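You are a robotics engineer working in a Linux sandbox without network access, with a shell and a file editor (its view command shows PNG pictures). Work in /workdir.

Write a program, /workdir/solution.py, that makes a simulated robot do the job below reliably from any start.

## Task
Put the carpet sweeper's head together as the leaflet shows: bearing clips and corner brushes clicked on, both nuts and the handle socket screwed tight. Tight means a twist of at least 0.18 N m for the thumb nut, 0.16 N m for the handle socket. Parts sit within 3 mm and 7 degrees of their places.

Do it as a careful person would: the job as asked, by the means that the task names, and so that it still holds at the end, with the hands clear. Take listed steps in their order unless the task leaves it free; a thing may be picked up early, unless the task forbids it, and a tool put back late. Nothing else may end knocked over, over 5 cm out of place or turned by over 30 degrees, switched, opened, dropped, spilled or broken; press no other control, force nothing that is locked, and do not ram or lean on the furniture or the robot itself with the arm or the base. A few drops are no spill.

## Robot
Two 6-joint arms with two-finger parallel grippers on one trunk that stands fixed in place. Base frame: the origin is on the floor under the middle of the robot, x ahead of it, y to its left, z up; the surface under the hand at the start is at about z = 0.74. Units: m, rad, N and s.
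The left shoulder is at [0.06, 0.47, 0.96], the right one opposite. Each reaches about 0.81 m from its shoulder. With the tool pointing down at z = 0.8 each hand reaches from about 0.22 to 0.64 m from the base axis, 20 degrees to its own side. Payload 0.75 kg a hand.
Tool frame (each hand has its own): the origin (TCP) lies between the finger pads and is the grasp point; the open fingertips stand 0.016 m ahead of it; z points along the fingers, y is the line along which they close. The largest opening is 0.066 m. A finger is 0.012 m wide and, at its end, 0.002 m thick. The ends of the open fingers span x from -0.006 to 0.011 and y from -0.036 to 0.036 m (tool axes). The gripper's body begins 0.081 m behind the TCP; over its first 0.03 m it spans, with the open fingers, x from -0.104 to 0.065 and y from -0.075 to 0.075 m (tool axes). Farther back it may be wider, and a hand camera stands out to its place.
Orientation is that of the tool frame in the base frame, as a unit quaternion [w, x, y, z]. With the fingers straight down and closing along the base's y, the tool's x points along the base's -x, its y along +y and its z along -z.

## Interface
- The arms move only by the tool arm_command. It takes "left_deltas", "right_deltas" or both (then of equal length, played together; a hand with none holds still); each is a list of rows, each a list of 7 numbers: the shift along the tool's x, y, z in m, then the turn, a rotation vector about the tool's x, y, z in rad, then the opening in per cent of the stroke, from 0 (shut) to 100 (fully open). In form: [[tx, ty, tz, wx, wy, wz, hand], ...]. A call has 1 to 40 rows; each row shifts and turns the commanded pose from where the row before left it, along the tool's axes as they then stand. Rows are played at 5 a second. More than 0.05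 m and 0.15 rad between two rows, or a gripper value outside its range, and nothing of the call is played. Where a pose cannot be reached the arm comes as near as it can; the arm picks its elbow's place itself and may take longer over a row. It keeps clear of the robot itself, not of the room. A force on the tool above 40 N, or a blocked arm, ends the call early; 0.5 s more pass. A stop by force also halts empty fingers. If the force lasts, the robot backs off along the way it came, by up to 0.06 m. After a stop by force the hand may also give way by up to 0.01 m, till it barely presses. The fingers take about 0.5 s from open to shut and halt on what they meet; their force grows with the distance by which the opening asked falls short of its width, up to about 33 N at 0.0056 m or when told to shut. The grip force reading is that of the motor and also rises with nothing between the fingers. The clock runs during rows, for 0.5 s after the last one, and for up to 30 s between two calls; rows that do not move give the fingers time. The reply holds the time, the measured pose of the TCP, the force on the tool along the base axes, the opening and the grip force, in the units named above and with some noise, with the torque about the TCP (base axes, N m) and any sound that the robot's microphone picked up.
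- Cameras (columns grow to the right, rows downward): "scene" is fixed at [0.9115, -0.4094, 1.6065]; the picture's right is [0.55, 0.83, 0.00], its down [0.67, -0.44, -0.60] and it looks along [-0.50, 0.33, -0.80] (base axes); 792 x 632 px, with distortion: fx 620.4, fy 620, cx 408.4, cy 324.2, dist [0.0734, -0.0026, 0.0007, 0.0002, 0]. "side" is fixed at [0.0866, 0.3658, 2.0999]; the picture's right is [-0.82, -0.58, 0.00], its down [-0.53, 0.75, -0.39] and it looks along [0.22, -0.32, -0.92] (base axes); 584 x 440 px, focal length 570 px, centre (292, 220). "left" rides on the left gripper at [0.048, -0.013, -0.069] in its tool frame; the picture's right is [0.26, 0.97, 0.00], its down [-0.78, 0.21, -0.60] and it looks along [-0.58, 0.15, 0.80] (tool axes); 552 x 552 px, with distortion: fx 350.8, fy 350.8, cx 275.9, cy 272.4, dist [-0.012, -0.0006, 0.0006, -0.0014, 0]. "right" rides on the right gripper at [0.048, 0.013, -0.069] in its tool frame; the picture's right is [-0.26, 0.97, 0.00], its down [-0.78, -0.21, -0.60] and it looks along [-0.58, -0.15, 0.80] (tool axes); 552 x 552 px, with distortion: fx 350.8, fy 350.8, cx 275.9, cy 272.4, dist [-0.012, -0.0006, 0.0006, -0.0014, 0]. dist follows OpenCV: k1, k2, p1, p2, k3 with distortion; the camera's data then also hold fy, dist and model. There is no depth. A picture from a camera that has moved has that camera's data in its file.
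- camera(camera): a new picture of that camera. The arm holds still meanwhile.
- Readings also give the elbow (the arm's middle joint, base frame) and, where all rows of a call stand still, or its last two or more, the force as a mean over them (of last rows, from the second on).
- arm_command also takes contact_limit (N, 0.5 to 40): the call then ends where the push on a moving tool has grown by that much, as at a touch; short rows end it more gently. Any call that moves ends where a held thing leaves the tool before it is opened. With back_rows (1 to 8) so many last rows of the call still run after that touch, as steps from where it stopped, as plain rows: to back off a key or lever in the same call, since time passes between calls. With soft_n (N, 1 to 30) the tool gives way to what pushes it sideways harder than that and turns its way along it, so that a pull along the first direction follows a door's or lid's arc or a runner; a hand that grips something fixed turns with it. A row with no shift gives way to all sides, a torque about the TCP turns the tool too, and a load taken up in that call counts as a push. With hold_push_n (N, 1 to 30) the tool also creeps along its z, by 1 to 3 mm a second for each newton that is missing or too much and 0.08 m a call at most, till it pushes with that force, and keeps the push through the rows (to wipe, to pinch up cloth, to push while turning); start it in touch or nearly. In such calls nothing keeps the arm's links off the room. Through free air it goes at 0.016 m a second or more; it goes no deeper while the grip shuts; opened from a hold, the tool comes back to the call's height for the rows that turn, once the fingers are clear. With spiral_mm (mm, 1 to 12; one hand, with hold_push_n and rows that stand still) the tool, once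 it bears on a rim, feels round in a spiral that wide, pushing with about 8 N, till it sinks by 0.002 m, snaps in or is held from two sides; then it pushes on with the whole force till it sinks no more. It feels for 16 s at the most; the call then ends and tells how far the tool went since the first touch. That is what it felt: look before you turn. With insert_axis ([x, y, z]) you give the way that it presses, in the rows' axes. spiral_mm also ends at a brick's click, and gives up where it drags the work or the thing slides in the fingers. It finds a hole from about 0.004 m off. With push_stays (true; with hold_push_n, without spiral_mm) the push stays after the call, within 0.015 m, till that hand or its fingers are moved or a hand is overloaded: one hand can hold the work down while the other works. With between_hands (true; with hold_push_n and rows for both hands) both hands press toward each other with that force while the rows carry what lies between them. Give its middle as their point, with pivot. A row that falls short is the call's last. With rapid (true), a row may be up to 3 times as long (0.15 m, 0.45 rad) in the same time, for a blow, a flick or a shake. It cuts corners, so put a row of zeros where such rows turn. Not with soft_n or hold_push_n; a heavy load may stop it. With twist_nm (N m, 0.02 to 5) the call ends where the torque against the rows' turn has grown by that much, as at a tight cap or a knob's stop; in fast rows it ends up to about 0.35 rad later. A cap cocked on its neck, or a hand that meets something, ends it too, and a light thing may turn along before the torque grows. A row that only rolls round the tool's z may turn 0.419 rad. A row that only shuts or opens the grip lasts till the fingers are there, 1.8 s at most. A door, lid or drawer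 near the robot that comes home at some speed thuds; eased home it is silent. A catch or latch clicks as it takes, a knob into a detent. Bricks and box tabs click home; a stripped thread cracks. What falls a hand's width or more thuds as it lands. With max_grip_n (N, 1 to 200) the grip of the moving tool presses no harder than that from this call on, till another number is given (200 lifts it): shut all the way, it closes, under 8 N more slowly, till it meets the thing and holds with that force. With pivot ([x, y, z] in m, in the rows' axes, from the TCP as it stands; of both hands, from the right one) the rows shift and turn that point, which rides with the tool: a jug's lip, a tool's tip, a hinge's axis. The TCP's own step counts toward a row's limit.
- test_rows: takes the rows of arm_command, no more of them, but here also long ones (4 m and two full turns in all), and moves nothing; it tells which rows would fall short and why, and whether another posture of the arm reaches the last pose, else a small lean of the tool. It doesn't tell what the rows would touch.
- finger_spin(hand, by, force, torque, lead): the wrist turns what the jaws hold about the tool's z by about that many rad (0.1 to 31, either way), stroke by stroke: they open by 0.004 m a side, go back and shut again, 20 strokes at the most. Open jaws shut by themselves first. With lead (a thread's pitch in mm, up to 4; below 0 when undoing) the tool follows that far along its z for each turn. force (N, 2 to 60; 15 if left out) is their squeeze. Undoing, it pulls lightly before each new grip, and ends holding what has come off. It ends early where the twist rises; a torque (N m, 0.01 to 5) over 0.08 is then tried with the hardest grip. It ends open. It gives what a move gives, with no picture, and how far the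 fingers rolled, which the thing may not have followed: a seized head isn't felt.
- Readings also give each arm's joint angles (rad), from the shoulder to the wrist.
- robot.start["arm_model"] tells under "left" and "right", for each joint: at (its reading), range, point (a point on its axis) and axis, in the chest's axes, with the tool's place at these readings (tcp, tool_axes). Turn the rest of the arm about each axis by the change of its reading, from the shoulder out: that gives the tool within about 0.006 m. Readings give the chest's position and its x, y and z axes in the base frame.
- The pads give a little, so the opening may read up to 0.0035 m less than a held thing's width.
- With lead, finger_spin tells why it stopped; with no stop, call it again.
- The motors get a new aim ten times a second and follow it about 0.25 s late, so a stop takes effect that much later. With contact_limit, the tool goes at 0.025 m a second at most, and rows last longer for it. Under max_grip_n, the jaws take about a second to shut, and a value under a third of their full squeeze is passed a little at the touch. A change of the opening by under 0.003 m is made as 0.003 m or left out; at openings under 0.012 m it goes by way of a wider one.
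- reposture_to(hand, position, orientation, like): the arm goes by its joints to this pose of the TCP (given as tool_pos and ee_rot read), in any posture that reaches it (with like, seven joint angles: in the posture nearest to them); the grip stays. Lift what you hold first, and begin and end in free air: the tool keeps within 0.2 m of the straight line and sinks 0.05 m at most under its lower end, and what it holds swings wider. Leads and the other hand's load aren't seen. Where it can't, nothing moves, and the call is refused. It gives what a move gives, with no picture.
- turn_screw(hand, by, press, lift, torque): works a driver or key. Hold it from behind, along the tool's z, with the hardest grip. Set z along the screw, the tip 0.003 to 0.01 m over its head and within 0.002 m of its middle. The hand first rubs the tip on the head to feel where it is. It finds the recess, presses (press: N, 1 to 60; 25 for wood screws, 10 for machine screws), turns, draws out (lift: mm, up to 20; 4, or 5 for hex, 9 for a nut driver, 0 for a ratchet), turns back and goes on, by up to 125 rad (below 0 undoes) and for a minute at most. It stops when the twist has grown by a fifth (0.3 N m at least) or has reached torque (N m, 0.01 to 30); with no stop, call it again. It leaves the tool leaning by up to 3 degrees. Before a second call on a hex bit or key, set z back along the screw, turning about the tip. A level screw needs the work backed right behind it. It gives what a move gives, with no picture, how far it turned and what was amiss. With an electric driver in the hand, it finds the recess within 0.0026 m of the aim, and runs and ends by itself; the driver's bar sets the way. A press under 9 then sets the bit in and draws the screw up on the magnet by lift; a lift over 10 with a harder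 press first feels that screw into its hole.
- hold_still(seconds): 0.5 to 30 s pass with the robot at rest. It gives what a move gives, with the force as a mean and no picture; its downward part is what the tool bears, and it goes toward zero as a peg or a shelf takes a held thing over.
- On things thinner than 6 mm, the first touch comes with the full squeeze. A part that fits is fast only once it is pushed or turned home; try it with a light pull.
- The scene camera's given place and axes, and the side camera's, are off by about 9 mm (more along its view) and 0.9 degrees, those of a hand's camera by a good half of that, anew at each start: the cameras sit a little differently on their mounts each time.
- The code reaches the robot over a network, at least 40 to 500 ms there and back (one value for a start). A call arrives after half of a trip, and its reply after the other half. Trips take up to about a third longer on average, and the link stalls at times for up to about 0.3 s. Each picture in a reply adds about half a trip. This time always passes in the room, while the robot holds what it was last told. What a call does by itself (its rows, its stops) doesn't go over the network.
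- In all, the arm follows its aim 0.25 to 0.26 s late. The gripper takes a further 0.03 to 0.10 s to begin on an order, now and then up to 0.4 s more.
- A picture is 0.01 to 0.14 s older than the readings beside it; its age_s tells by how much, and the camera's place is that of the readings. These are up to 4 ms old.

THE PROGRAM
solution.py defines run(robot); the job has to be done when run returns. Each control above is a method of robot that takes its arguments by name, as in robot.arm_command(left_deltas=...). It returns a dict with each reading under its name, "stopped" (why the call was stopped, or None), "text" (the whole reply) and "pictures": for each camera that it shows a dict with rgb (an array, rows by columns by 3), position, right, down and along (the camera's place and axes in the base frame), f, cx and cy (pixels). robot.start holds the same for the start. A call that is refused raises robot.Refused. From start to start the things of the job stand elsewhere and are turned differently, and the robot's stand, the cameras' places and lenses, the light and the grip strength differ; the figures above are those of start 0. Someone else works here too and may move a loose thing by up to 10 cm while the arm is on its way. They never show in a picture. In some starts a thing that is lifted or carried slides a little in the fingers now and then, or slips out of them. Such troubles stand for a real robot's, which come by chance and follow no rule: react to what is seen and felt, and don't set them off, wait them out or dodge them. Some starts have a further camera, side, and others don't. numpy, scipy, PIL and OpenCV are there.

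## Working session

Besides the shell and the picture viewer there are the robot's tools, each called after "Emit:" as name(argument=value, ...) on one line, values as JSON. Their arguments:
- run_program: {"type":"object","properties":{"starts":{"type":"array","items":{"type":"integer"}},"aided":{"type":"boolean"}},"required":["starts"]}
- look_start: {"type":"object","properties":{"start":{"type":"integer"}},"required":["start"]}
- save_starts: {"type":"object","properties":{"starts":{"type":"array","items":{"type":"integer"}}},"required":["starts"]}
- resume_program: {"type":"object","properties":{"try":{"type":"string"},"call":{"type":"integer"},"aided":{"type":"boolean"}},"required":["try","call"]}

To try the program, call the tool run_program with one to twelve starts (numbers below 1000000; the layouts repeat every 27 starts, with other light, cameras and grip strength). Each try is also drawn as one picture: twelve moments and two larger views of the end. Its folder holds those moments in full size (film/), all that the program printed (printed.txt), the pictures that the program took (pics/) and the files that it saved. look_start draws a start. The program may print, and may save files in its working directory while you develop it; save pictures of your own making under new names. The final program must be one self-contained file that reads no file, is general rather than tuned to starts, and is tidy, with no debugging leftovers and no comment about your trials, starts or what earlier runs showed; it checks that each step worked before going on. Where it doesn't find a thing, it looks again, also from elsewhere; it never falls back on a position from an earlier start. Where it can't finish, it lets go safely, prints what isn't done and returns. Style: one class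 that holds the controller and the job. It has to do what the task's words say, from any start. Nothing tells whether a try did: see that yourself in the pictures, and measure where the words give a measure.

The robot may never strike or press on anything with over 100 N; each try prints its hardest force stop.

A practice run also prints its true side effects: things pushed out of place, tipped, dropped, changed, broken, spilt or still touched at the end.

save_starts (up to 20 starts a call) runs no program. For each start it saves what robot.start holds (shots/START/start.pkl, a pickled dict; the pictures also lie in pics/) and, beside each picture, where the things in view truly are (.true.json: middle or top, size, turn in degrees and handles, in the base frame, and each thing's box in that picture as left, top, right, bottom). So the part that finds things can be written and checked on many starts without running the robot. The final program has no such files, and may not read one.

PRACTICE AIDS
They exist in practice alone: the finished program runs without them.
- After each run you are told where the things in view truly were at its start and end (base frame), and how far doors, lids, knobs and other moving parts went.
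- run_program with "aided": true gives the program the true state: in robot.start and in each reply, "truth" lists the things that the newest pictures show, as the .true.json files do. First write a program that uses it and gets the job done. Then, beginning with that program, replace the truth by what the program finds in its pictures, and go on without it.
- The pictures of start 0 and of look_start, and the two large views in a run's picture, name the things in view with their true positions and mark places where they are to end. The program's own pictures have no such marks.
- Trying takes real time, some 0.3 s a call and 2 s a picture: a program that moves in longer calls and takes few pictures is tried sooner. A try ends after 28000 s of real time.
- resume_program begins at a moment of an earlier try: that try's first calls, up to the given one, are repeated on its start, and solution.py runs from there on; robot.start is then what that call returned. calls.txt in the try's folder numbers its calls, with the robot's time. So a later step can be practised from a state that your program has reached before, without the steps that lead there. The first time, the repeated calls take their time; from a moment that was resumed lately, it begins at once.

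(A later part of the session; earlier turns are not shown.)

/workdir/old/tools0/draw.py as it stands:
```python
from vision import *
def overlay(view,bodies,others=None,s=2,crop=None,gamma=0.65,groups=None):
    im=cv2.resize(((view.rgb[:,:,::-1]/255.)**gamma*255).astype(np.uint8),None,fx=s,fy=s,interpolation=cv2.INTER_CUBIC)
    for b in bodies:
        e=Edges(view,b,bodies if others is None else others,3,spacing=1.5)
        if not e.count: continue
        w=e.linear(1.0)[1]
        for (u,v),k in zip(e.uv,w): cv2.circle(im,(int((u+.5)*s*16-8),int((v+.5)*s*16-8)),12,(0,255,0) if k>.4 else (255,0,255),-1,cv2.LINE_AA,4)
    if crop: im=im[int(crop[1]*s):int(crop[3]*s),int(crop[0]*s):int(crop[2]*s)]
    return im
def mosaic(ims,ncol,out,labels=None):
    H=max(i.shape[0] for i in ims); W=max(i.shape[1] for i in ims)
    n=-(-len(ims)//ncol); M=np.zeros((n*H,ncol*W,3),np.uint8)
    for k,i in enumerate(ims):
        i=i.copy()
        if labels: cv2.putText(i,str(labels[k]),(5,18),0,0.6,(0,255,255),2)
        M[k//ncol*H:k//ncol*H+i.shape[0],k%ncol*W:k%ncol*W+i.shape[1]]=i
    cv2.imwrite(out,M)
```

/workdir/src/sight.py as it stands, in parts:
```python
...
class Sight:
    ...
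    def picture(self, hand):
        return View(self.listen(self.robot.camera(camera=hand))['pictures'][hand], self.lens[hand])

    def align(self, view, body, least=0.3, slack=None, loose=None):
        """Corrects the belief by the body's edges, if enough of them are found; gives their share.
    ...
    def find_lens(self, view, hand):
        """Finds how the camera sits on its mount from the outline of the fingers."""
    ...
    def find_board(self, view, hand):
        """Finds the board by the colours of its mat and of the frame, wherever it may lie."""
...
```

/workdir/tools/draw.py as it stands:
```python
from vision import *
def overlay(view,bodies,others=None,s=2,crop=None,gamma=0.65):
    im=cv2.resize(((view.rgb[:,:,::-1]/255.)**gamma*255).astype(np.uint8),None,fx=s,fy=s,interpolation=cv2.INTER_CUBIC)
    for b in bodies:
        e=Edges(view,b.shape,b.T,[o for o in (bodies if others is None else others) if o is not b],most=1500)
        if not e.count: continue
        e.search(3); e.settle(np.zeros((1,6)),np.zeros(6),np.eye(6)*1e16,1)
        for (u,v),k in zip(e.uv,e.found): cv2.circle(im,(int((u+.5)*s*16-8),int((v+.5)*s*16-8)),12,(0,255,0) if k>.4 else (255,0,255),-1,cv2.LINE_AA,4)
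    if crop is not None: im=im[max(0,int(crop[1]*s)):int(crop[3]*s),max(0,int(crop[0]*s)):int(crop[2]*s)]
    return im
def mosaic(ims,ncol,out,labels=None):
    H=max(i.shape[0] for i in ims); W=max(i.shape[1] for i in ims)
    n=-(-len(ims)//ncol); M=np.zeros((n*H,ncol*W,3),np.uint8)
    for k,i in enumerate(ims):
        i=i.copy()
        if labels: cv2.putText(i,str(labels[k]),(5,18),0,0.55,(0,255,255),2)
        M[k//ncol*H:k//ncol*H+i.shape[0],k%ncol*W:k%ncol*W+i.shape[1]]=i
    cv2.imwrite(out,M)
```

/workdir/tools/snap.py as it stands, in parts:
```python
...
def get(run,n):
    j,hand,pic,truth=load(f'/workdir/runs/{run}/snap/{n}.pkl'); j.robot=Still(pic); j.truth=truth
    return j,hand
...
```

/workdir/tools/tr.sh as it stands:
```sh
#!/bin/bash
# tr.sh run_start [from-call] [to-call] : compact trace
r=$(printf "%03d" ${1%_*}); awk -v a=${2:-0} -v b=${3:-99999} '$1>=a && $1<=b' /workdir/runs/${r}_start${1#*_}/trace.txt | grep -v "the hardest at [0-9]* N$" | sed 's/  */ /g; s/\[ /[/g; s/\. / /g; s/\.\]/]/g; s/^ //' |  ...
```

Emit:
run_program(starts=[108,112,113,115,117,118,119,120,121,122,123,124], aided=true)

```text
start 108: the program ran to its end; ended at 127 s after 75 calls; force stops 0; side effects: none; picture: runs/036_start108/film.png
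truly, at the start (base frame, m): brush roller middle [0.62, -0.335, 0.773], turned 0.0 degrees; sweeper wheel middle [0.529, -0.245, 0.773], turned 0.0 degrees; sweeper wheel middle [0.529, -0.303, 0.773], turned 0.0 degrees; fluff pan middle [0.422, 0.353, 0.771], turned -74.0 degrees; brush comb middle [0.415, 0.135, 0.771], turned -90.0 degrees; sweeper wheel middle [0.529, -0.361, 0.773], turned 0.0 degrees; sweeper wheel middle [0.529, -0.419, 0.773], turned 0.0 degrees; fluff pan middle [0.352, 0.315, 0.771], turned -90.0 degrees; brush comb middle [0.355, 0.135, 0.771], turned -90.0 degrees; sweeper hood middle [0.57, 0.275, 0.772], turned -90.0 degrees; handle yoke middle [0.415, -0.085, 0.775], turned 0.0 degrees; bearing clip middle [0.4, -0.324, 0.752], turned -68.0 degrees; corner brush middle [0.381, -0.243, 0.759], turned -104.0 degrees; thumb nut middle [0.314, 0.085, 0.752], turned 154.0 degrees; bearing clip middle [0.453, -0.189, 0.752], turned 113.0 degrees; corner brush middle [0.392, -0.46, 0.759], turned 90.0 degrees
truly, at the end (base frame, m): brush roller middle [0.62, -0.335, 0.773], turned 0.0 degrees; sweeper wheel middle [0.529, -0.245, 0.773], turned 0.0 degrees; sweeper wheel middle [0.529, -0.303, 0.773], turned 0.0 degrees; fluff pan middle [0.422, 0.353, 0.771], turned -74.0 degrees; brush comb middle [0.415, 0.135, 0.771], turned -90.0 degrees; sweeper wheel middle [0.529, -0.361, 0.773], turned 0.0 degrees; sweeper wheel middle [0.529, -0.419, 0.773], turned 0.0 degrees; fluff pan middle [0.352, 0.315, 0.771], turned -90.0 degrees; brush comb middle [0.355, 0.135, 0.771], turned -90.0 degrees; sweeper hood middle [0.57, 0.275, 0.772], turned -90.0 degrees; handle yoke middle [0.415, -0.085, 0.775], turned 0.0 degrees; bearing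 clip middle [0.4, -0.324, 0.752], turned -68.0 degrees; corner brush middle [0.381, -0.243, 0.759], turned -104.0 degrees; thumb nut middle [0.314, 0.085, 0.752], turned 154.0 degrees; bearing clip middle [0.453, -0.189, 0.752], turned 113.0 degrees; corner brush middle [0.392, -0.46, 0.759], turned 90.0 degrees

start 112: the program ran to its end; ended at 990 s after 472 calls; force stops 0; side effects: none; picture: runs/036_start112/film.png
truly, at the start (base frame, m): brush roller middle [0.67, -0.285, 0.773], turned 0.0 degrees; sweeper wheel middle [0.579, -0.195, 0.773], turned 0.0 degrees; sweeper wheel middle [0.579, -0.253, 0.773], turned 0.0 degrees; fluff pan middle [0.46, 0.403, 0.771], turned 83.0 degrees; brush comb middle [0.465, 0.185, 0.771], turned -90.0 degrees; sweeper wheel middle [0.579, -0.311, 0.773], turned 0.0 degrees; sweeper wheel middle [0.579, -0.369, 0.773], turned 0.0 degrees; fluff pan middle [0.396, 0.356, 0.771], turned 87.0 degrees; brush comb middle [0.405, 0.185, 0.771], turned -90.0 degrees; sweeper hood middle [0.62, 0.325, 0.772], turned -90.0 degrees; handle yoke middle [0.465, -0.035, 0.775], turned 0.0 degrees; bearing clip middle [0.524, -0.143, 0.752], turned 12.0 degrees; corner brush middle [0.389, -0.191, 0.759], turned -169.0 degrees; thumb nut middle [0.361, -0.014, 0.749], turned -30.0 degrees; bearing clip middle [0.701, -0.137, 0.752], turned 133.0 degrees; corner brush middle [0.456, -0.358, 0.759], turned -178.0 degrees
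truly, at the end (base frame, m): brush roller middle [0.67, -0.285, 0.773], turned 0.0 degrees; sweeper wheel middle [0.579, -0.195, 0.773], turned 0.0 degrees; sweeper wheel middle [0.579, -0.253, 0.773], turned 0.0 degrees; fluff pan middle [0.46, 0.403, 0.771], turned 83.0 degrees; brush comb middle [0.465, 0.185, 0.771], turned -90.0 degrees; sweeper wheel middle [0.579, -0.311, 0.773], turned 0.0 degrees; sweeper wheel middle [0.579, -0.369, 0.773], turned 0.0 degrees; fluff pan middle [0.396, 0.356, 0.771], turned 87.0 degrees; brush comb middle [0.405, 0.185, 0.771], turned -90.0 degrees; sweeper hood middle [0.62, 0.325, 0.772], turned -90.0 degrees; handle yoke middle [0.465, -0.035, 0.775], turned 0.0 degrees; bearing clip middle [0.524, -0.143, 0.752], turned 12.0 degrees; corner brush middle [0.389, -0.191, 0.759], turned -169.0 degrees; thumb nut middle [0.361, -0.014, 0.749], turned -30.0 degrees; bearing clip middle [0.701, -0.137, 0.752], turned 133.0 degrees; corner brush middle [0.456, -0.358, 0.759], turned -178.0 degrees

start 113: the program ran to its end; ended at 105 s after 59 calls; force stops 0; side effects: none; picture: runs/036_start113/film.png
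truly, at the start (base frame, m): brush roller middle [0.62, -0.335, 0.773], turned 0.0 degrees; sweeper wheel middle [0.529, -0.245, 0.773], turned 0.0 degrees; sweeper wheel middle [0.529, -0.303, 0.773], turned 0.0 degrees; fluff pan middle [0.309, 0.149, 0.769], turned -92.0 degrees; brush comb middle [0.415, 0.135, 0.771], turned -90.0 degrees; sweeper wheel middle [0.529, -0.361, 0.773], turned 0.0 degrees; sweeper wheel middle [0.529, -0.419, 0.773], turned 0.0 degrees; fluff pan middle [0.352, 0.315, 0.771], turned -90.0 degrees; brush comb middle [0.355, 0.135, 0.771], turned -90.0 degrees; sweeper hood middle [0.587, 0.321, 0.772], turned -174.0 degrees; handle yoke middle [0.415, -0.085, 0.775], turned 0.0 degrees; bearing clip middle [0.409, -0.209, 0.752], turned 33.0 degrees; corner brush middle [0.362, -0.227, 0.759], turned -111.0 degrees; thumb nut middle [0.424, 0.035, 0.755], turned -90.0 degrees; bearing clip middle [0.59, -0.216, 0.752], turned -69.0 degrees; corner brush middle [0.336, -0.15, 0.759], turned -157.0 degrees
truly, at the end (base frame, m): brush roller middle [0.62, -0.335, 0.773], turned 0.0 degrees; sweeper wheel middle [0.529, -0.245, 0.773], turned 0.0 degrees; sweeper wheel middle [0.529, -0.303, 0.773], turned 0.0 degrees; fluff pan middle [0.309, 0.149, 0.769], turned -92.0 degrees; brush comb middle [0.415, 0.135, 0.771], turned -90.0 degrees; sweeper wheel middle [0.529, -0.361, 0.773], turned 0.0 degrees; sweeper wheel middle [0.529, -0.419, 0.773], turned 0.0 degrees; fluff pan middle [0.352, 0.315, 0.771], turned -90.0 degrees; brush comb middle [0.355, 0.135, 0.771], turned -90.0 degrees; sweeper hood middle [0.587, 0.321, 0.772], turned -174.0 degrees; handle yoke middle [0.415, -0.085, 0.775], turned 0.0 degrees; bearing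 clip middle [0.409, -0.209, 0.752], turned 33.0 degrees; corner brush middle [0.362, -0.227, 0.759], turned -111.0 degrees; thumb nut middle [0.424, 0.035, 0.755], turned -90.0 degrees; bearing clip middle [0.59, -0.216, 0.752], turned -69.0 degrees; thumb nut middle [0.301, -0.054, 0.747], turned -81.0 degrees

start 115: the program ran to its end; ended at 108 s after 64 calls; force stops 0; side effects: none; picture: runs/036_start115/film.png
truly, at the start (base frame, m): brush roller middle [0.67, -0.285, 0.773], turned 0.0 degrees; sweeper wheel middle [0.58, -0.195, 0.773], turned 0.0 degrees; sweeper wheel middle [0.58, -0.253, 0.773], turned 0.0 degrees; fluff pan middle [0.472, 0.365, 0.771], turned -90.0 degrees; brush comb middle [0.465, 0.185, 0.771], turned -90.0 degrees; sweeper wheel middle [0.58, -0.311, 0.773], turned 0.0 degrees; sweeper wheel middle [0.58, -0.369, 0.773], turned 0.0 degrees; fluff pan middle [0.402, 0.365, 0.771], turned -90.0 degrees; brush comb middle [0.405, 0.185, 0.771], turned -90.0 degrees; sweeper hood middle [0.686, 0.376, 0.771], turned 90.0 degrees; handle yoke middle [0.465, -0.035, 0.775], turned 0.0 degrees; bearing clip middle [0.521, -0.265, 0.752], turned -59.0 degrees; corner brush middle [0.414, -0.386, 0.759], turned -91.0 degrees; thumb nut middle [0.489, 0.085, 0.755], turned -81.0 degrees; bearing clip middle [0.527, -0.228, 0.752], turned -87.0 degrees; corner brush middle [0.405, -0.274, 0.759], turned 12.0 degrees
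truly, at the end (base frame, m): brush roller middle [0.67, -0.285, 0.773], turned 0.0 degrees; sweeper wheel middle [0.58, -0.195, 0.773], turned 0.0 degrees; sweeper wheel middle [0.58, -0.253, 0.773], turned 0.0 degrees; fluff pan middle [0.472, 0.365, 0.771], turned -90.0 degrees; brush comb middle [0.465, 0.185, 0.771], turned -90.0 degrees; sweeper wheel middle [0.58, -0.311, 0.773], turned 0.0 degrees; sweeper wheel middle [0.58, -0.369, 0.773], turned 0.0 degrees; fluff pan middle [0.402, 0.365, 0.771], turned -90.0 degrees; brush comb middle [0.405, 0.185, 0.771], turned -90.0 degrees; sweeper hood middle [0.686, 0.376, 0.771], turned 90.0 degrees; handle yoke middle [0.465, -0.035, 0.775], turned 0.0 degrees; bearing clip middle [0.521, -0.265, 0.752], turned -59.0 degrees; corner brush middle [0.414, -0.386, 0.759], turned -91.0 degrees; thumb nut middle [0.489, 0.085, 0.755], turned -81.0 degrees; bearing clip middle [0.527, -0.228, 0.752], turned -87.0 degrees; corner brush middle [0.405, -0.274, 0.759], turned 12.0 degrees

start 117: the program ran to its end; ended at 111 s after 70 calls; force stops 0; side effects: none; picture: runs/036_start117/film.png
truly, at the start (base frame, m): brush roller middle [0.57, -0.285, 0.773], turned 0.0 degrees; sweeper wheel middle [0.479, -0.195, 0.773], turned 0.0 degrees; sweeper wheel middle [0.479, -0.253, 0.773], turned 0.0 degrees; fluff pan middle [0.358, 0.397, 0.771], turned 87.0 degrees; brush comb middle [0.365, 0.185, 0.771], turned -90.0 degrees; sweeper wheel middle [0.479, -0.311, 0.773], turned 0.0 degrees; sweeper wheel middle [0.479, -0.369, 0.773], turned 0.0 degrees; fluff pan middle [0.302, 0.365, 0.771], turned -90.0 degrees; brush comb middle [0.305, 0.185, 0.771], turned -90.0 degrees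; sweeper hood middle [0.52, 0.325, 0.772], turned -90.0 degrees; handle yoke middle [0.365, -0.035, 0.775], turned 0.0 degrees; bearing clip middle [0.362, -0.17, 0.752], turned 162.0 degrees; corner brush middle [0.299, -0.317, 0.759], turned 26.0 degrees; thumb nut middle [0.309, 0.08, 0.755], turned -75.0 degrees; bearing clip middle [0.562, -0.156, 0.752], turned -23.0 degrees; corner brush middle [0.278, -0.167, 0.759], turned -96.0 degrees
truly, at the end (base frame, m): brush roller middle [0.57, -0.285, 0.773], turned 0.0 degrees; sweeper wheel middle [0.479, -0.195, 0.773], turned 0.0 degrees; sweeper wheel middle [0.479, -0.253, 0.773], turned 0.0 degrees; fluff pan middle [0.358, 0.397, 0.771], turned 87.0 degrees; brush comb middle [0.365, 0.185, 0.771], turned -90.0 degrees; sweeper wheel middle [0.479, -0.311, 0.773], turned 0.0 degrees; sweeper wheel middle [0.479, -0.369, 0.773], turned 0.0 degrees; fluff pan middle [0.302, 0.365, 0.771], turned -90.0 degrees; brush comb middle [0.305, 0.185, 0.771], turned -90.0 degrees; sweeper hood middle [0.52, 0.325, 0.772], turned -90.0 degrees; handle yoke middle [0.365, -0.035, 0.775], turned 1.0 degrees; bearing clip middle [0.362, -0.17, 0.752], turned 135.0 degrees; corner brush middle [0.299, -0.317, 0.759], turned 26.0 degrees; thumb nut middle [0.309, 0.08, 0.755], turned -75.0 degrees; bearing clip middle [0.562, -0.156, 0.752], turned -23.0 degrees; corner brush middle [0.278, -0.167, 0.759], turned -96.0 degrees

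start 118: the program ran to its end; ended at 139 s after 86 calls; force stops 0; side effects: none; picture: runs/036_start118/film.png
truly, at the start (base frame, m): brush roller middle [0.62, -0.285, 0.773], turned 0.0 degrees; sweeper wheel middle [0.53, -0.195, 0.773], turned 0.0 degrees; sweeper wheel middle [0.53, -0.253, 0.773], turned 0.0 degrees; fluff pan middle [0.422, 0.365, 0.771], turned -90.0 degrees; brush comb middle [0.415, 0.185, 0.771], turned -90.0 degrees; sweeper wheel middle [0.53, -0.311, 0.773], turned 0.0 degrees; sweeper wheel middle [0.53, -0.369, 0.773], turned 0.0 degrees; fluff pan middle [0.352, 0.365, 0.771], turned -90.0 degrees; brush comb middle [0.355, 0.185, 0.771], turned -90.0 degrees; sweeper hood middle [0.576, 0.269, 0.772], turned 3.0 degrees; handle yoke middle [0.416, 0.009, 0.775], turned -3.0 degrees; bearing clip middle [0.448, -0.166, 0.752], turned -172.0 degrees; corner brush middle [0.35, -0.182, 0.759], turned 48.0 degrees; thumb nut middle [0.326, 0.055, 0.755], turned -30.0 degrees; bearing clip middle [0.461, -0.22, 0.752], turned -141.0 degrees; corner brush middle [0.374, -0.275, 0.759], turned 127.0 degrees
truly, at the end (base frame, m): brush roller middle [0.62, -0.285, 0.773], turned 0.0 degrees; sweeper wheel middle [0.53, -0.195, 0.773], turned 0.0 degrees; sweeper wheel middle [0.53, -0.253, 0.773], turned 0.0 degrees; fluff pan middle [0.422, 0.365, 0.771], turned -90.0 degrees; brush comb middle [0.415, 0.185, 0.771], turned -90.0 degrees; sweeper wheel middle [0.53, -0.311, 0.773], turned 0.0 degrees; sweeper wheel middle [0.53, -0.369, 0.773], turned 0.0 degrees; fluff pan middle [0.352, 0.365, 0.771], turned -90.0 degrees; brush comb middle [0.355, 0.185, 0.771], turned -90.0 degrees;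 sweeper hood middle [0.576, 0.269, 0.772], turned 3.0 degrees; handle yoke middle [0.416, 0.009, 0.775], turned -3.0 degrees; bearing clip middle [0.448, -0.166, 0.752], turned -172.0 degrees; corner brush middle [0.35, -0.182, 0.759], turned 48.0 degrees; thumb nut middle [0.326, 0.055, 0.755], turned -30.0 degrees; bearing clip middle [0.461, -0.22, 0.752], turned -141.0 degrees; corner brush middle [0.374, -0.275, 0.759], turned 127.0 degrees

start 119: the program ran to its end; ended at 158 s after 73 calls; force stops 0; side effects: none; picture: runs/036_start119/film.png
truly, at the start (base frame, m): brush roller middle [0.62, -0.385, 0.773], turned 0.0 degrees; sweeper wheel middle [0.529, -0.295, 0.773], turned 0.0 degrees; sweeper wheel middle [0.529, -0.353, 0.773], turned 0.0 degrees; fluff pan middle [0.422, 0.265, 0.771], turned -90.0 degrees; brush comb middle [0.415, 0.085, 0.771], turned -90.0 degrees; sweeper wheel middle [0.529, -0.411, 0.773], turned 0.0 degrees; sweeper wheel middle [0.529, -0.469, 0.773], turned 0.0 degrees; fluff pan middle [0.352, 0.265, 0.771], turned -90.0 degrees; brush comb middle [0.355, 0.085, 0.771], turned -90.0 degrees; sweeper hood middle [0.57, 0.225, 0.772], turned -90.0 degrees; handle yoke middle [0.415, -0.135, 0.775], turned 0.0 degrees; bearing clip middle [0.596, -0.271, 0.752], turned 71.0 degrees; corner brush middle [0.312, -0.397, 0.757], turned -50.0 degrees; thumb nut middle [0.346, -0.119, 0.755], turned -59.0 degrees; bearing clip middle [0.423, -0.315, 0.752], turned 121.0 degrees; corner brush middle [0.416, -0.513, 0.759], turned 174.0 degrees
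truly, at the end (base frame, m): brush roller middle [0.62, -0.385, 0.773], turned 0.0 degrees; sweeper wheel middle [0.529, -0.295, 0.773], turned 0.0 degrees; sweeper wheel middle [0.529, -0.353, 0.773], turned 0.0 degrees; fluff pan middle [0.422, 0.265, 0.771], turned -90.0 degrees; brush comb middle [0.415, 0.085, 0.771], turned -90.0 degrees; sweeper wheel middle [0.529, -0.411, 0.773], turned 0.0 degrees; sweeper wheel middle [0.529, -0.469, 0.773], turned 0.0 degrees; fluff pan middle [0.352, 0.265, 0.771], turned -90.0 degrees; brush comb middle [0.355, 0.085, 0.771], turned -90.0 degrees; sweeper hood middle [0.57, 0.225, 0.772], turned -90.0 degrees; handle yoke middle [0.415, -0.135, 0.775], turned 0.0 degrees; bearing clip middle [0.596, -0.271, 0.752], turned 71.0 degrees; corner brush middle [0.312, -0.397, 0.757], turned -50.0 degrees; thumb nut middle [0.346, -0.119, 0.755], turned -59.0 degrees; bearing clip middle [0.423, -0.315, 0.752], turned 121.0 degrees; corner brush middle [0.416, -0.513, 0.759], turned 174.0 degrees

start 120: the program ran to its end; ended at 124 s after 64 calls; force stops 0; side effects: none; picture: runs/036_start120/film.png
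truly, at the start (base frame, m): brush roller middle [0.62, -0.335, 0.773], turned 0.0 degrees; sweeper wheel middle [0.529, -0.245, 0.773], turned 0.0 degrees; sweeper wheel middle [0.529, -0.303, 0.773], turned 0.0 degrees; fluff pan middle [0.422, 0.315, 0.771], turned -90.0 degrees; brush comb middle [0.415, 0.135, 0.771], turned -90.0 degrees; sweeper wheel middle [0.529, -0.361, 0.773], turned 0.0 degrees; sweeper wheel middle [0.529, -0.419, 0.773], turned 0.0 degrees; fluff pan middle [0.327, 0.346, 0.771], turned 97.0 degrees; brush comb middle [0.355, 0.135, 0.771], turned -90.0 degrees; sweeper hood middle [0.573, 0.317, 0.772], turned 9.0 degrees; handle yoke middle [0.415, -0.085, 0.775], turned 0.0 degrees; bearing clip middle [0.409, -0.208, 0.752], turned -137.0 degrees; corner brush middle [0.343, -0.426, 0.759], turned -116.0 degrees; thumb nut middle [0.344, -0.022, 0.755], turned 158.0 degrees; bearing clip middle [0.472, -0.315, 0.752], turned 1.0 degrees; corner brush middle [0.327, -0.222, 0.759], turned -39.0 degrees
truly, at the end (base frame, m): brush roller middle [0.62, -0.335, 0.773], turned 0.0 degrees; sweeper wheel middle [0.529, -0.245, 0.773], turned 0.0 degrees; sweeper wheel middle [0.529, -0.303, 0.773], turned 0.0 degrees; fluff pan middle [0.422, 0.315, 0.771], turned -90.0 degrees; brush comb middle [0.415, 0.135, 0.771], turned -90.0 degrees; sweeper wheel middle [0.529, -0.361, 0.773], turned 0.0 degrees; sweeper wheel middle [0.529, -0.419, 0.773], turned 0.0 degrees; fluff pan middle [0.327, 0.346, 0.771], turned 97.0 degrees; brush comb middle [0.355, 0.135, 0.771], turned -90.0 degrees; sweeper hood middle [0.573, 0.317, 0.772], turned 9.0 degrees; handle yoke middle [0.415, -0.085, 0.775], turned 0.0 degrees; bearing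 clip middle [0.409, -0.208, 0.752], turned -137.0 degrees; corner brush middle [0.343, -0.426, 0.759], turned -116.0 degrees; thumb nut middle [0.344, -0.022, 0.755], turned 158.0 degrees; bearing clip middle [0.472, -0.315, 0.752], turned 1.0 degrees; corner brush middle [0.327, -0.222, 0.759], turned -39.0 degrees

start 121: the program ran to its end; ended at 148 s after 68 calls; force stops 0; side effects: none; picture: runs/036_start121/film.png
truly, at the start (base frame, m): brush roller middle [0.67, -0.335, 0.773], turned 0.0 degrees; sweeper wheel middle [0.579, -0.245, 0.773], turned 0.0 degrees; sweeper wheel middle [0.579, -0.303, 0.773], turned 0.0 degrees; fluff pan middle [0.47, 0.289, 0.771], turned 79.0 degrees; brush comb middle [0.465, 0.135, 0.771], turned -90.0 degrees; sweeper wheel middle [0.579, -0.361, 0.773], turned 0.0 degrees; sweeper wheel middle [0.579, -0.419, 0.773], turned 0.0 degrees; fluff pan middle [0.381, 0.29, 0.771], turned 106.0 degrees; brush comb middle [0.405, 0.135, 0.771], turned -90.0 degrees; sweeper hood middle [0.62, 0.275, 0.772], turned -90.0 degrees; handle yoke middle [0.465, -0.085, 0.775], turned 0.0 degrees; bearing clip middle [0.634, -0.219, 0.752], turned -55.0 degrees; corner brush middle [0.415, -0.275, 0.759], turned -90.0 degrees; thumb nut middle [0.363, 0.055, 0.751], turned -56.0 degrees; bearing clip middle [0.491, -0.216, 0.752], turned -74.0 degrees; corner brush middle [0.505, -0.425, 0.759], turned 65.0 degrees
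truly, at the end (base frame, m): brush roller middle [0.67, -0.335, 0.773], turned 0.0 degrees; sweeper wheel middle [0.579, -0.245, 0.773], turned 0.0 degrees; sweeper wheel middle [0.579, -0.303, 0.773], turned 0.0 degrees; fluff pan middle [0.47, 0.289, 0.771], turned 79.0 degrees; brush comb middle [0.465, 0.135, 0.771], turned -90.0 degrees; sweeper wheel middle [0.579, -0.361, 0.773], turned 0.0 degrees; sweeper wheel middle [0.579, -0.419, 0.773], turned 0.0 degrees; fluff pan middle [0.381, 0.29, 0.771], turned 106.0 degrees; brush comb middle [0.405, 0.135, 0.771], turned -90.0 degrees; sweeper hood middle [0.62, 0.275, 0.772], turned -90.0 degrees; handle yoke middle [0.465, -0.085, 0.775], turned 0.0 degrees; bearing clip middle [0.634, -0.219, 0.752], turned -55.0 degrees; corner brush middle [0.415, -0.275, 0.759], turned -90.0 degrees; thumb nut middle [0.363, 0.055, 0.751], turned -56.0 degrees; bearing clip middle [0.491, -0.216, 0.752], turned -74.0 degrees; corner brush middle [0.505, -0.425, 0.759], turned 65.0 degrees

start 122: the program ran to its end; ended at 131 s after 67 calls; force stops 0; side effects: none; picture: runs/036_start122/film.png
truly, at the start (base frame, m): brush roller middle [0.62, -0.335, 0.773], turned 0.0 degrees; sweeper wheel middle [0.529, -0.245, 0.773], turned 0.0 degrees; sweeper wheel middle [0.529, -0.303, 0.773], turned 0.0 degrees; fluff pan middle [0.464, 0.243, 0.771], turned -90.0 degrees; brush comb middle [0.415, 0.135, 0.771], turned -90.0 degrees; sweeper wheel middle [0.529, -0.361, 0.773], turned 0.0 degrees; sweeper wheel middle [0.529, -0.419, 0.773], turned 0.0 degrees; fluff pan middle [0.346, 0.412, 0.771], turned 98.0 degrees; brush comb middle [0.355, 0.135, 0.771], turned -90.0 degrees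; sweeper hood middle [0.608, 0.319, 0.772], turned -95.0 degrees; handle yoke middle [0.415, -0.085, 0.775], turned 0.0 degrees; bearing clip middle [0.404, -0.314, 0.752], turned 70.0 degrees; corner brush middle [0.429, -0.417, 0.759], turned 146.0 degrees; thumb nut middle [0.303, 0.065, 0.747], turned -58.0 degrees; bearing clip middle [0.652, -0.182, 0.752], turned -3.0 degrees; corner brush middle [0.329, -0.44, 0.759], turned -136.0 degrees
truly, at the end (base frame, m): brush roller middle [0.62, -0.335, 0.773], turned 0.0 degrees; sweeper wheel middle [0.529, -0.245, 0.773], turned 0.0 degrees; sweeper wheel middle [0.529, -0.303, 0.773], turned 0.0 degrees; fluff pan middle [0.464, 0.243, 0.771], turned -90.0 degrees; brush comb middle [0.415, 0.135, 0.771], turned -90.0 degrees; sweeper wheel middle [0.529, -0.361, 0.773], turned 0.0 degrees; sweeper wheel middle [0.529, -0.419, 0.773], turned 0.0 degrees; fluff pan middle [0.346, 0.412, 0.771], turned 98.0 degrees; brush comb middle [0.355, 0.135, 0.771], turned -90.0 degrees; sweeper hood middle [0.608, 0.319, 0.772], turned -95.0 degrees; handle yoke middle [0.415, -0.085, 0.775], turned 0.0 degrees; bearing clip middle [0.404, -0.314, 0.752], turned 70.0 degrees; corner brush middle [0.429, -0.417, 0.759], turned 146.0 degrees; thumb nut middle [0.303, 0.065, 0.747], turned -58.0 degrees; bearing clip middle [0.652, -0.182, 0.752], turned -3.0 degrees; corner brush middle [0.329, -0.44, 0.759], turned -136.0 degrees

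start 123: the program ran to its end; ended at 129 s after 69 calls; force stops 0; side effects: none; picture: runs/036_start123/film.png
truly, at the start (base frame, m): brush roller middle [0.62, -0.285, 0.773], turned 0.0 degrees; sweeper wheel middle [0.529, -0.195, 0.773], turned 0.0 degrees; sweeper wheel middle [0.529, -0.253, 0.773], turned 0.0 degrees; fluff pan middle [0.422, 0.365, 0.771], turned -90.0 degrees; brush comb middle [0.415, 0.185, 0.771], turned -90.0 degrees; sweeper wheel middle [0.529, -0.311, 0.773], turned 0.0 degrees; sweeper wheel middle [0.529, -0.369, 0.773], turned 0.0 degrees; fluff pan middle [0.3, 0.354, 0.763], turned 91.0 degrees; brush comb middle [0.355, 0.185, 0.771], turned -90.0 degrees; sweeper hood middle [0.57, 0.325, 0.772], turned -90.0 degrees; handle yoke middle [0.415, -0.035, 0.775], turned 0.0 degrees; bearing clip middle [0.52, -0.143, 0.752], turned -120.0 degrees; corner brush middle [0.36, -0.19, 0.759], turned 39.0 degrees; thumb nut middle [0.301, 0.065, 0.747], turned -33.0 degrees; bearing clip middle [0.577, -0.156, 0.752], turned -50.0 degrees; corner brush middle [0.391, -0.368, 0.759], turned 86.0 degrees
truly, at the end (base frame, m): brush roller middle [0.62, -0.285, 0.773], turned 0.0 degrees; sweeper wheel middle [0.529, -0.195, 0.773], turned 0.0 degrees; sweeper wheel middle [0.529, -0.253, 0.773], turned 0.0 degrees; fluff pan middle [0.422, 0.365, 0.771], turned -90.0 degrees; brush comb middle [0.415, 0.185, 0.771], turned -90.0 degrees; sweeper wheel middle [0.529, -0.311, 0.773], turned 0.0 degrees; sweeper wheel middle [0.529, -0.369, 0.773], turned 0.0 degrees; fluff pan middle [0.3, 0.354, 0.763], turned 91.0 degrees; brush comb middle [0.355, 0.185, 0.771], turned -90.0 degrees;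 sweeper hood middle [0.57, 0.325, 0.772], turned -90.0 degrees; handle yoke middle [0.415, -0.035, 0.775], turned 0.0 degrees; bearing clip middle [0.52, -0.143, 0.752], turned -120.0 degrees; corner brush middle [0.36, -0.19, 0.759], turned 39.0 degrees; thumb nut middle [0.301, 0.065, 0.747], turned -33.0 degrees; bearing clip middle [0.577, -0.156, 0.752], turned -50.0 degrees; corner brush middle [0.391, -0.368, 0.759], turned 86.0 degrees

start 124: the program ran to its end; ended at 123 s after 65 calls; force stops 0; side effects: none; picture: runs/036_start124/film.png
truly, at the start (base frame, m): brush roller middle [0.62, -0.335, 0.773], turned 0.0 degrees; sweeper wheel middle [0.53, -0.245, 0.773], turned 0.0 degrees; sweeper wheel middle [0.53, -0.303, 0.773], turned 0.0 degrees; fluff pan middle [0.422, 0.315, 0.771], turned -90.0 degrees; brush comb middle [0.415, 0.135, 0.771], turned -90.0 degrees; sweeper wheel middle [0.53, -0.361, 0.773], turned 0.0 degrees; sweeper wheel middle [0.53, -0.419, 0.773], turned 0.0 degrees; fluff pan middle [0.337, 0.321, 0.771], turned 56.0 degrees; brush comb middle [0.355, 0.135, 0.771], turned -90.0 degrees; sweeper hood middle [0.582, 0.248, 0.772], turned -81.0 degrees; handle yoke middle [0.415, -0.085, 0.775], turned 0.0 degrees; bearing clip middle [0.415, -0.303, 0.752], turned -1.0 degrees; corner brush middle [0.344, -0.108, 0.759], turned 94.0 degrees; thumb nut middle [0.301, 0.207, 0.747], turned -174.0 degrees; bearing clip middle [0.395, -0.219, 0.752], turned -11.0 degrees; corner brush middle [0.449, -0.428, 0.759], turned -135.0 degrees
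truly, at the end (base frame, m): brush roller middle [0.62, -0.335, 0.773], turned 0.0 degrees; sweeper wheel middle [0.53, -0.245, 0.773], turned 0.0 degrees; sweeper wheel middle [0.53, -0.303, 0.773], turned 0.0 degrees; fluff pan middle [0.422, 0.315, 0.771], turned -90.0 degrees; brush comb middle [0.415, 0.135, 0.771], turned -90.0 degrees; sweeper wheel middle [0.53, -0.361, 0.773], turned 0.0 degrees; sweeper wheel middle [0.53, -0.419, 0.773], turned 0.0 degrees; fluff pan middle [0.337, 0.321, 0.771], turned 56.0 degrees; brush comb middle [0.355, 0.135, 0.771], turned -90.0 degrees; sweeper hood middle [0.582, 0.248, 0.772], turned -81.0 degrees; handle yoke middle [0.415, -0.085, 0.775], turned 0.0 degrees; bearing clip middle [0.415, -0.303, 0.752], turned -1.0 degrees; corner brush middle [0.344, -0.108, 0.759], turned 94.0 degrees; thumb nut middle [0.301, 0.207, 0.747], turned -174.0 degrees; bearing clip middle [0.395, -0.219, 0.752], turned -11.0 degrees; corner brush middle [0.449, -0.428, 0.759], turned -135.0 degrees
```

```bash
cd /workdir; for s in 108 112 113 115 117 118 119 120 121 122 123 124; do echo $s $(grep -c adopt runs/036_start$s/trace.txt) $(grep "TROUBLE\|== step" runs/036_start$s/trace.txt | tr -s ' '| tr '\n' ';'); done; W=150 tools/tr.sh 36_112 | grep "adopt\|examine\|TROUBLE" | awk '{$2="";print}' | cut -c1-50 | paste - - - - | head -30;  W=150 tools/tr.sh 36_118 | grep yoke
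```

```text
108 18 75 126 == step 1 call 75;
112 18 472 990 == step 1 call 472;
113 18 59 104 == step 1 call 59;
115 18 64 108 == step 1 call 64;
117 18 70 111 == step 1 call 70;
118 18 86 138 == step 1 call 86;
119 18 73 158 == step 1 call 73;
120 18 64 124 == step 1 call 64;
121 18 68 147 == step 1 call 68;
122 18 67 130 == step 1 call 67;
123 18 69 128 == step 1 call 69;
124 18 65 122 == step 1 call 65;
8  adopt wheel [-30 -220 25] 0.0007	8  adopt roller [60 -310 25] 0.0007	8  adopt wheel [-30 -336 25] 0.0007	8  adopt wheel [-30 -278 25] 0.0007
8  adopt wheel [-30 -394 25] 0.0007	8  examine clip [-86 -168 4]	11  adopt clip [-86 -168 4]	11  examine socket [-197 -332 12]
14  adopt socket [-196 -332 12]	14  examine brush [-222 -216 11]	17  adopt brush [-221 -216 11]	17  examine clip [91 -162 4]
20  adopt clip [91 -162 4]	23  examine brush [-154 -382 11]	26  adopt brush [-154 -383 11]	29  adopt yoke [-145 -60 27] 0.0007
29  examine nut [-248 17 2]	33  examine nut [-248 -39 2]	43  adopt comb [-205 160 23] 0.0007	43  examine nut [-250 19 1]
47  examine nut [-250 -39 1]	53  examine pan [-83 339 23]	59  examine nut [-138 15 7]	65  examine nut [-154 14 7]
74  examine pan [-98 338 22]	80  examine pan [-38 388 22]	86  examine nut [-145 36 7]	98  examine pan [-47 381 19]
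107  examine pan [-131 350 22]	119  adopt comb [-145 160 23] 0.0007	119  examine hood [10 301 24]	125  examine pan [-214 335 21]
137  examine hood [10 301 25]	146  examine nut [-250 -39 1]	150  adopt nut [-250 -39 2]	150  examine pan [-214 331 23]
157  examine nut [-250 18 1]	164  examine hood [10 301 25]	180  examine nut [-250 19 -0]	184  examine pan [-215 331 23]
190  examine hood [41 283 32]	208  examine hood [103 288 24]	217  examine hood [115 269 32]	229  examine pan [-114 329 23]
238  examine hood [66 286 24]	247  examine pan [-118 325 23]	269  examine pan [-48 380 19]	278  examine hood [116 270 32]
287  examine pan [-49 374 20]	299  examine pan [-86 305 23]	308  adopt pan [-50 394 22]	355  examine nut [-249 18 3]
358  adopt nut [-250 18 2]	409  examine pan [-113 346 22]	424  examine pan [-127 351 23]	433  adopt pan [-103 343 24]
454  examine hood [140 353 13]	463  examine hood [130 332 11]	472  adopt hood [122 331 8]	
78 119 stock cpu 0.8 yoke[-143 3 17]:1.25
78 119 examine yoke [-143 3 17]
86 138 adopt yoke [-144 -13 20] 
```

```bash
cd /workdir; W=150 tools/tr.sh 36_112 0 160 | grep "see l" | awk '{print $1,$5,$6}' | paste - - - - - - - -; python tools/snap.py -n 3 -s 480 36_112:4,43,47,53,119 36_118:86
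```

```text
33 b0.10 f0.16	36 b0.07 f0.19	47 b0.07 f0.19	50 b0.09 f0.16	53 b0.10 f0.10	56 b0.17 f0.17	59 b0.06 f0.00	62 b0.09 f0.14
65 b0.13 f0.16	68 b0.08 f0.13	74 b0.10 f0.13	77 b0.14 f0.17	80 b0.05 f0.00	83 b0.34 f0.37	86 b0.43 f0.00	89 b0.09 f0.17
98 b0.25 f0.00	101 b0.18 f0.00	104 b0.40 f0.00	107 b0.00 f0.00	110 b0.12 f0.21	113 b0.28 f0.00	116 b0.17 f0.00	122 b0.24 f0.07
125 b0.20 f0.00	128 b0.14 f0.16	131 b0.31 f0.00	134 b0.03 f0.00	140 b0.25 f0.00	143 b0.26 f0.00	146 b0.13 f0.12	154 b0.08 f0.16
157 b0.25 f0.00	160 b0.08 f0.19						
```

View /workdir/v/a.png

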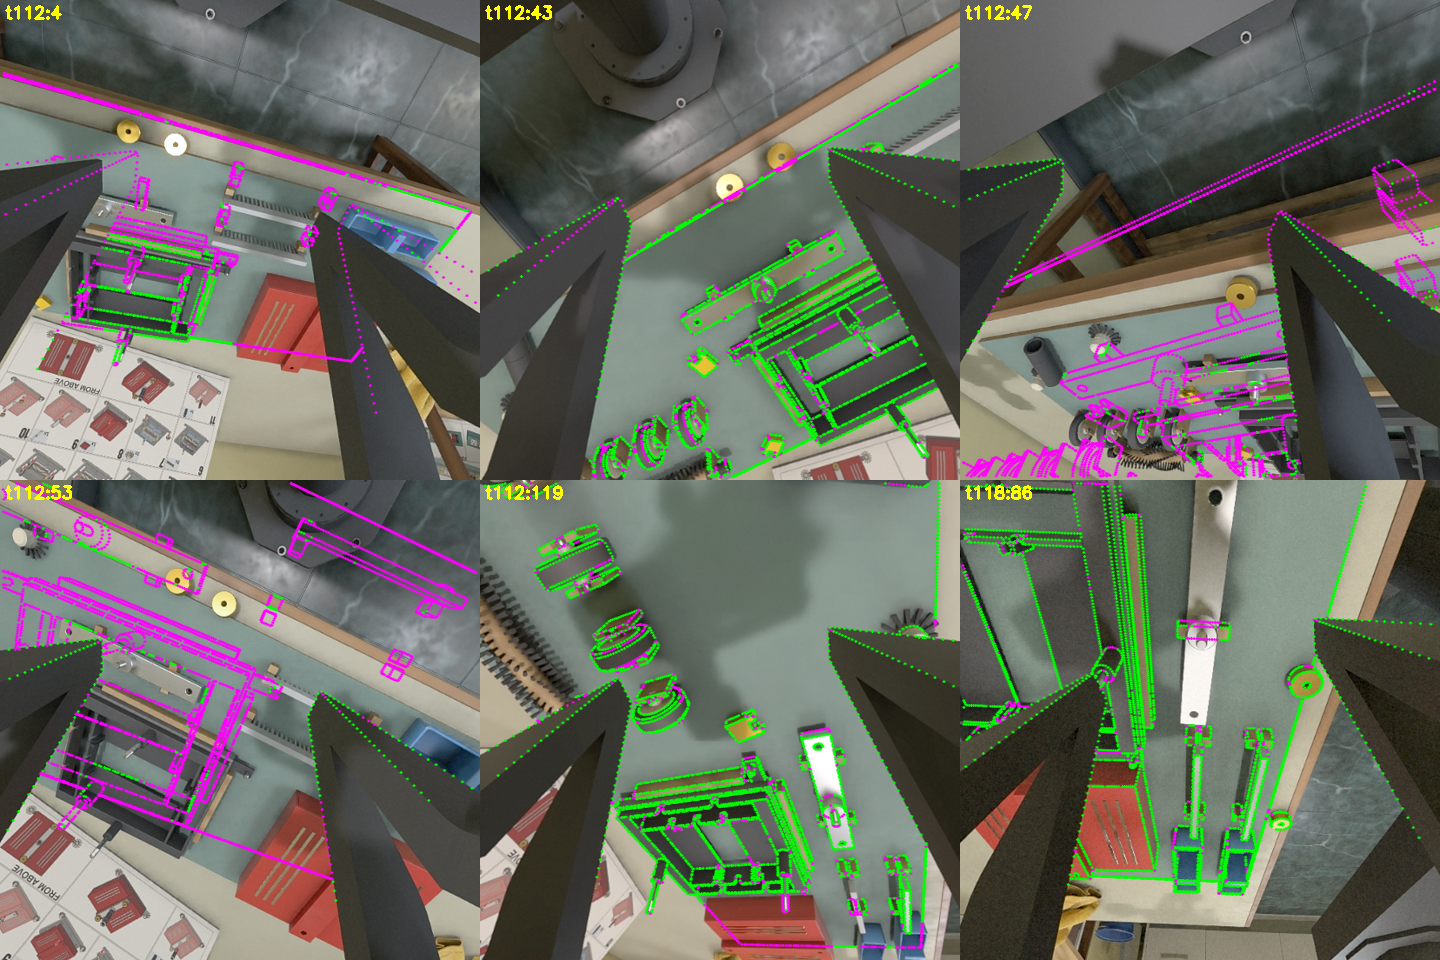

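```bash
cd /workdir; cat runs/033_start*/trace.txt runs/036_start1{08,13,15,17,18,19,20,21,22,23,24}/trace.txt | grep -o "see . b[0-9.]*" | cut -c8-10 | sort | uniq -c | tr '\n' ' '; echo; cat > tools/boot.py <<'F'
import sys,glob; sys.path[:0]=['/workdir/src','/workdir/tools']
from snap import *
for d in sorted(glob.glob('/workdir/runs/03[36]_start*'))[int(sys.argv[1])::2]:
    run=d.split('/')[-1]; o=[]
    for n in (3,4):
        for seed in range(4):
            j,h=get(run,n); j.rng=np.random.default_rng(seed); v=j.picture(h); a=j.find_lens(v,h); j.find_board(v,h)
            o.append('%s%.2f/%.2f'%('' if a else '!',j.align(v,j.board) or 0,j.align(v,j.frame) or 0))
        o.append('|')
    print(run[-3:],*o,flush=True)
F
python tools/boot.py 0 & python tools/boot.py 1; wait
```

```text
     68 0.0       3 0.2       3 0.3       9 0.4      50 0.5     472 0.6    1682 0.7     390 0.8 
101 0.67/0.73 0.67/0.73 0.67/0.73 0.67/0.73 | 0.64/0.71 0.64/0.71 0.64/0.71 0.64/0.71 |
102 0.62/0.67 0.62/0.67 0.62/0.67 0.62/0.67 | 0.61/0.68 0.61/0.68 0.18/0.25 0.61/0.68 |
104 0.67/0.72 0.67/0.72 0.67/0.72 0.67/0.72 | 0.56/0.73 0.56/0.73 0.56/0.72 0.56/0.73 |
103 0.67/0.61 0.67/0.61 0.67/0.61 0.67/0.61 | 0.57/0.71 0.57/0.71 0.57/0.71 0.57/0.71 |
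109 0.66/0.69 0.66/0.69 0.66/0.69 0.66/0.69 | 0.58/0.71 0.58/0.71 0.58/0.71 0.58/0.71 |
106 0.64/0.61 0.64/0.60 0.64/0.60 0.64/0.61 | 0.61/0.71 0.61/0.71 0.61/0.71 0.61/0.72 |
110 0.64/0.69 0.63/0.69 0.64/0.70 0.64/0.69 | 0.53/0.71 0.53/0.71 0.53/0.71 0.53/0.71 |
111 0.66/0.55 0.66/0.55 0.66/0.55 0.66/0.55 | 0.62/0.64 0.63/0.64 0.63/0.64 0.63/0.64 |
114 0.63/0.68 0.63/0.68 0.63/0.68 0.63/0.68 | 0.60/0.65 0.60/0.65 0.60/0.65 0.60/0.65 |
116 0.68/0.68 0.68/0.68 0.68/0.68 0.68/0.68 | 0.52/0.45 0.52/0.46 0.52/0.45 0.52/0.45 |
108 0.65/0.67 0.65/0.67 0.65/0.67 0.65/0.67 | 0.68/0.71 0.68/0.71 0.68/0.71 0.68/0.71 |
112 0.64/0.70 0.65/0.70 0.64/0.70 0.64/0.70 | 0.12/0.23 0.12/0.23 0.16/0.20 0.26/0.21 |
113 0.64/0.70 0.64/0.70 0.64/0.70 0.64/0.70 | 0.46/0.66 0.46/0.66 0.46/0.66 0.46/0.66 |
115 0.65/0.73 0.65/0.73 0.65/0.73 0.65/0.73 | 0.54/0.62 0.54/0.61 0.54/0.61 0.54/0.61 |
118 0.69/0.75 0.69/0.75 0.69/0.75 0.69/0.75 | 0.68/0.68 0.68/0.68 0.68/0.68 0.68/0.68 |
117 0.68/0.73 0.69/0.73 0.69/0.73 0.68/0.73 | 0.63/0.66 0.63/0.66 0.63/0.66 0.63/0.66 |
120 0.66/0.68 0.66/0.68 0.66/0.68 0.65/0.68 | 0.66/0.71 0.66/0.71 0.66/0.71 0.66/0.71 |
119 0.66/0.68 0.66/0.68 0.66/0.68 0.66/0.68 | 0.62/0.72 0.62/0.72 0.62/0.72 0.62/0.73 |
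122 0.62/0.67 0.62/0.67 0.62/0.67 0.62/0.67 | 0.58/0.68 0.59/0.68 0.59/0.68 0.59/0.68 |
121 0.69/0.72 0.69/0.72 0.69/0.72 0.69/0.72 | 0.55/0.70 0.55/0.70 0.55/0.70 0.55/0.70 |
124 0.69/0.70 0.69/0.70 0.69/0.70 0.69/0.70 | !0.49/0.70 !0.49/0.70 !0.49/0.70 !0.49/0.70 |
123 0.69/0.69 0.69/0.69 0.69/0.69 0.69/0.69 | 0.59/0.72 0.58/0.72 0.59/0.72 0.59/0.72 |
```

```bash
cd /workdir; grep -H "see . b0.[234]" runs/033_start*/trace.txt runs/036_start1{08,13,15,17,18,19,20,21,22,23,24}/trace.txt | tr -s ' ' | cut -c6-100; grep -H "see . b0.0" runs/033_start*/trace.txt | tr -s ' ' | awk '{print $7,$8}' | cut -c1-12 | sort | uniq -c | sort -rn | head -5
```

```text
033_start101/trace.txt: 47 86 see l b0.30 f0.63 
033_start101/trace.txt: 65 118 see l b0.46 f0.66 
033_start109/trace.txt: 593 923 see l b0.23 f0.00 hood s0.79 [ 10.2 300.3 24.5] t0
033_start110/trace.txt: 77 141 see l b0.37 f0.69 
033_start110/trace.txt: 621 934 see r b0.48 f0.00 hood s0.77 [-43.1 302.4 24.6] t0
033_start116/trace.txt: 52 103 see l b0.22 f0.46 comb:0.20
033_start116/trace.txt: 55 109 see l b0.36 f0.46 
033_start116/trace.txt: 400 663 see l b0.23 f0.28 pan s0.66 [-58.3 167.1 49. ] t0 in hand [-0.2
033_start116/trace.txt: 614 1009 see r b0.47 f0.00 hood s0.82 [-44.6 303. 24.6] t0
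036_start113/trace.txt: 56 99 see l b0.49 f0.69 
036_start115/trace.txt: 55 92 see l b0.42 f0.00 
036_start120/trace.txt: 55 108 see l b0.48 f0.72 
036_start120/trace.txt: 64 124 see l b0.49 f0.66 
036_start122/trace.txt: 61 119 see l b0.42 f0.73 
036_start124/trace.txt: 56 105 see l b0.48 f0.73 
     38 f0.00 hood
      5 f0.00 socket
      4 f0.63 clip
      3 f0.68 roller
      3 f0.64 clip
```

```bash
cd /workdir; python tools/snap.py -n 3 -s 480 33_101:47 33_109:593 33_110:77 33_116:52,55,400
```

```text
(no output)
```

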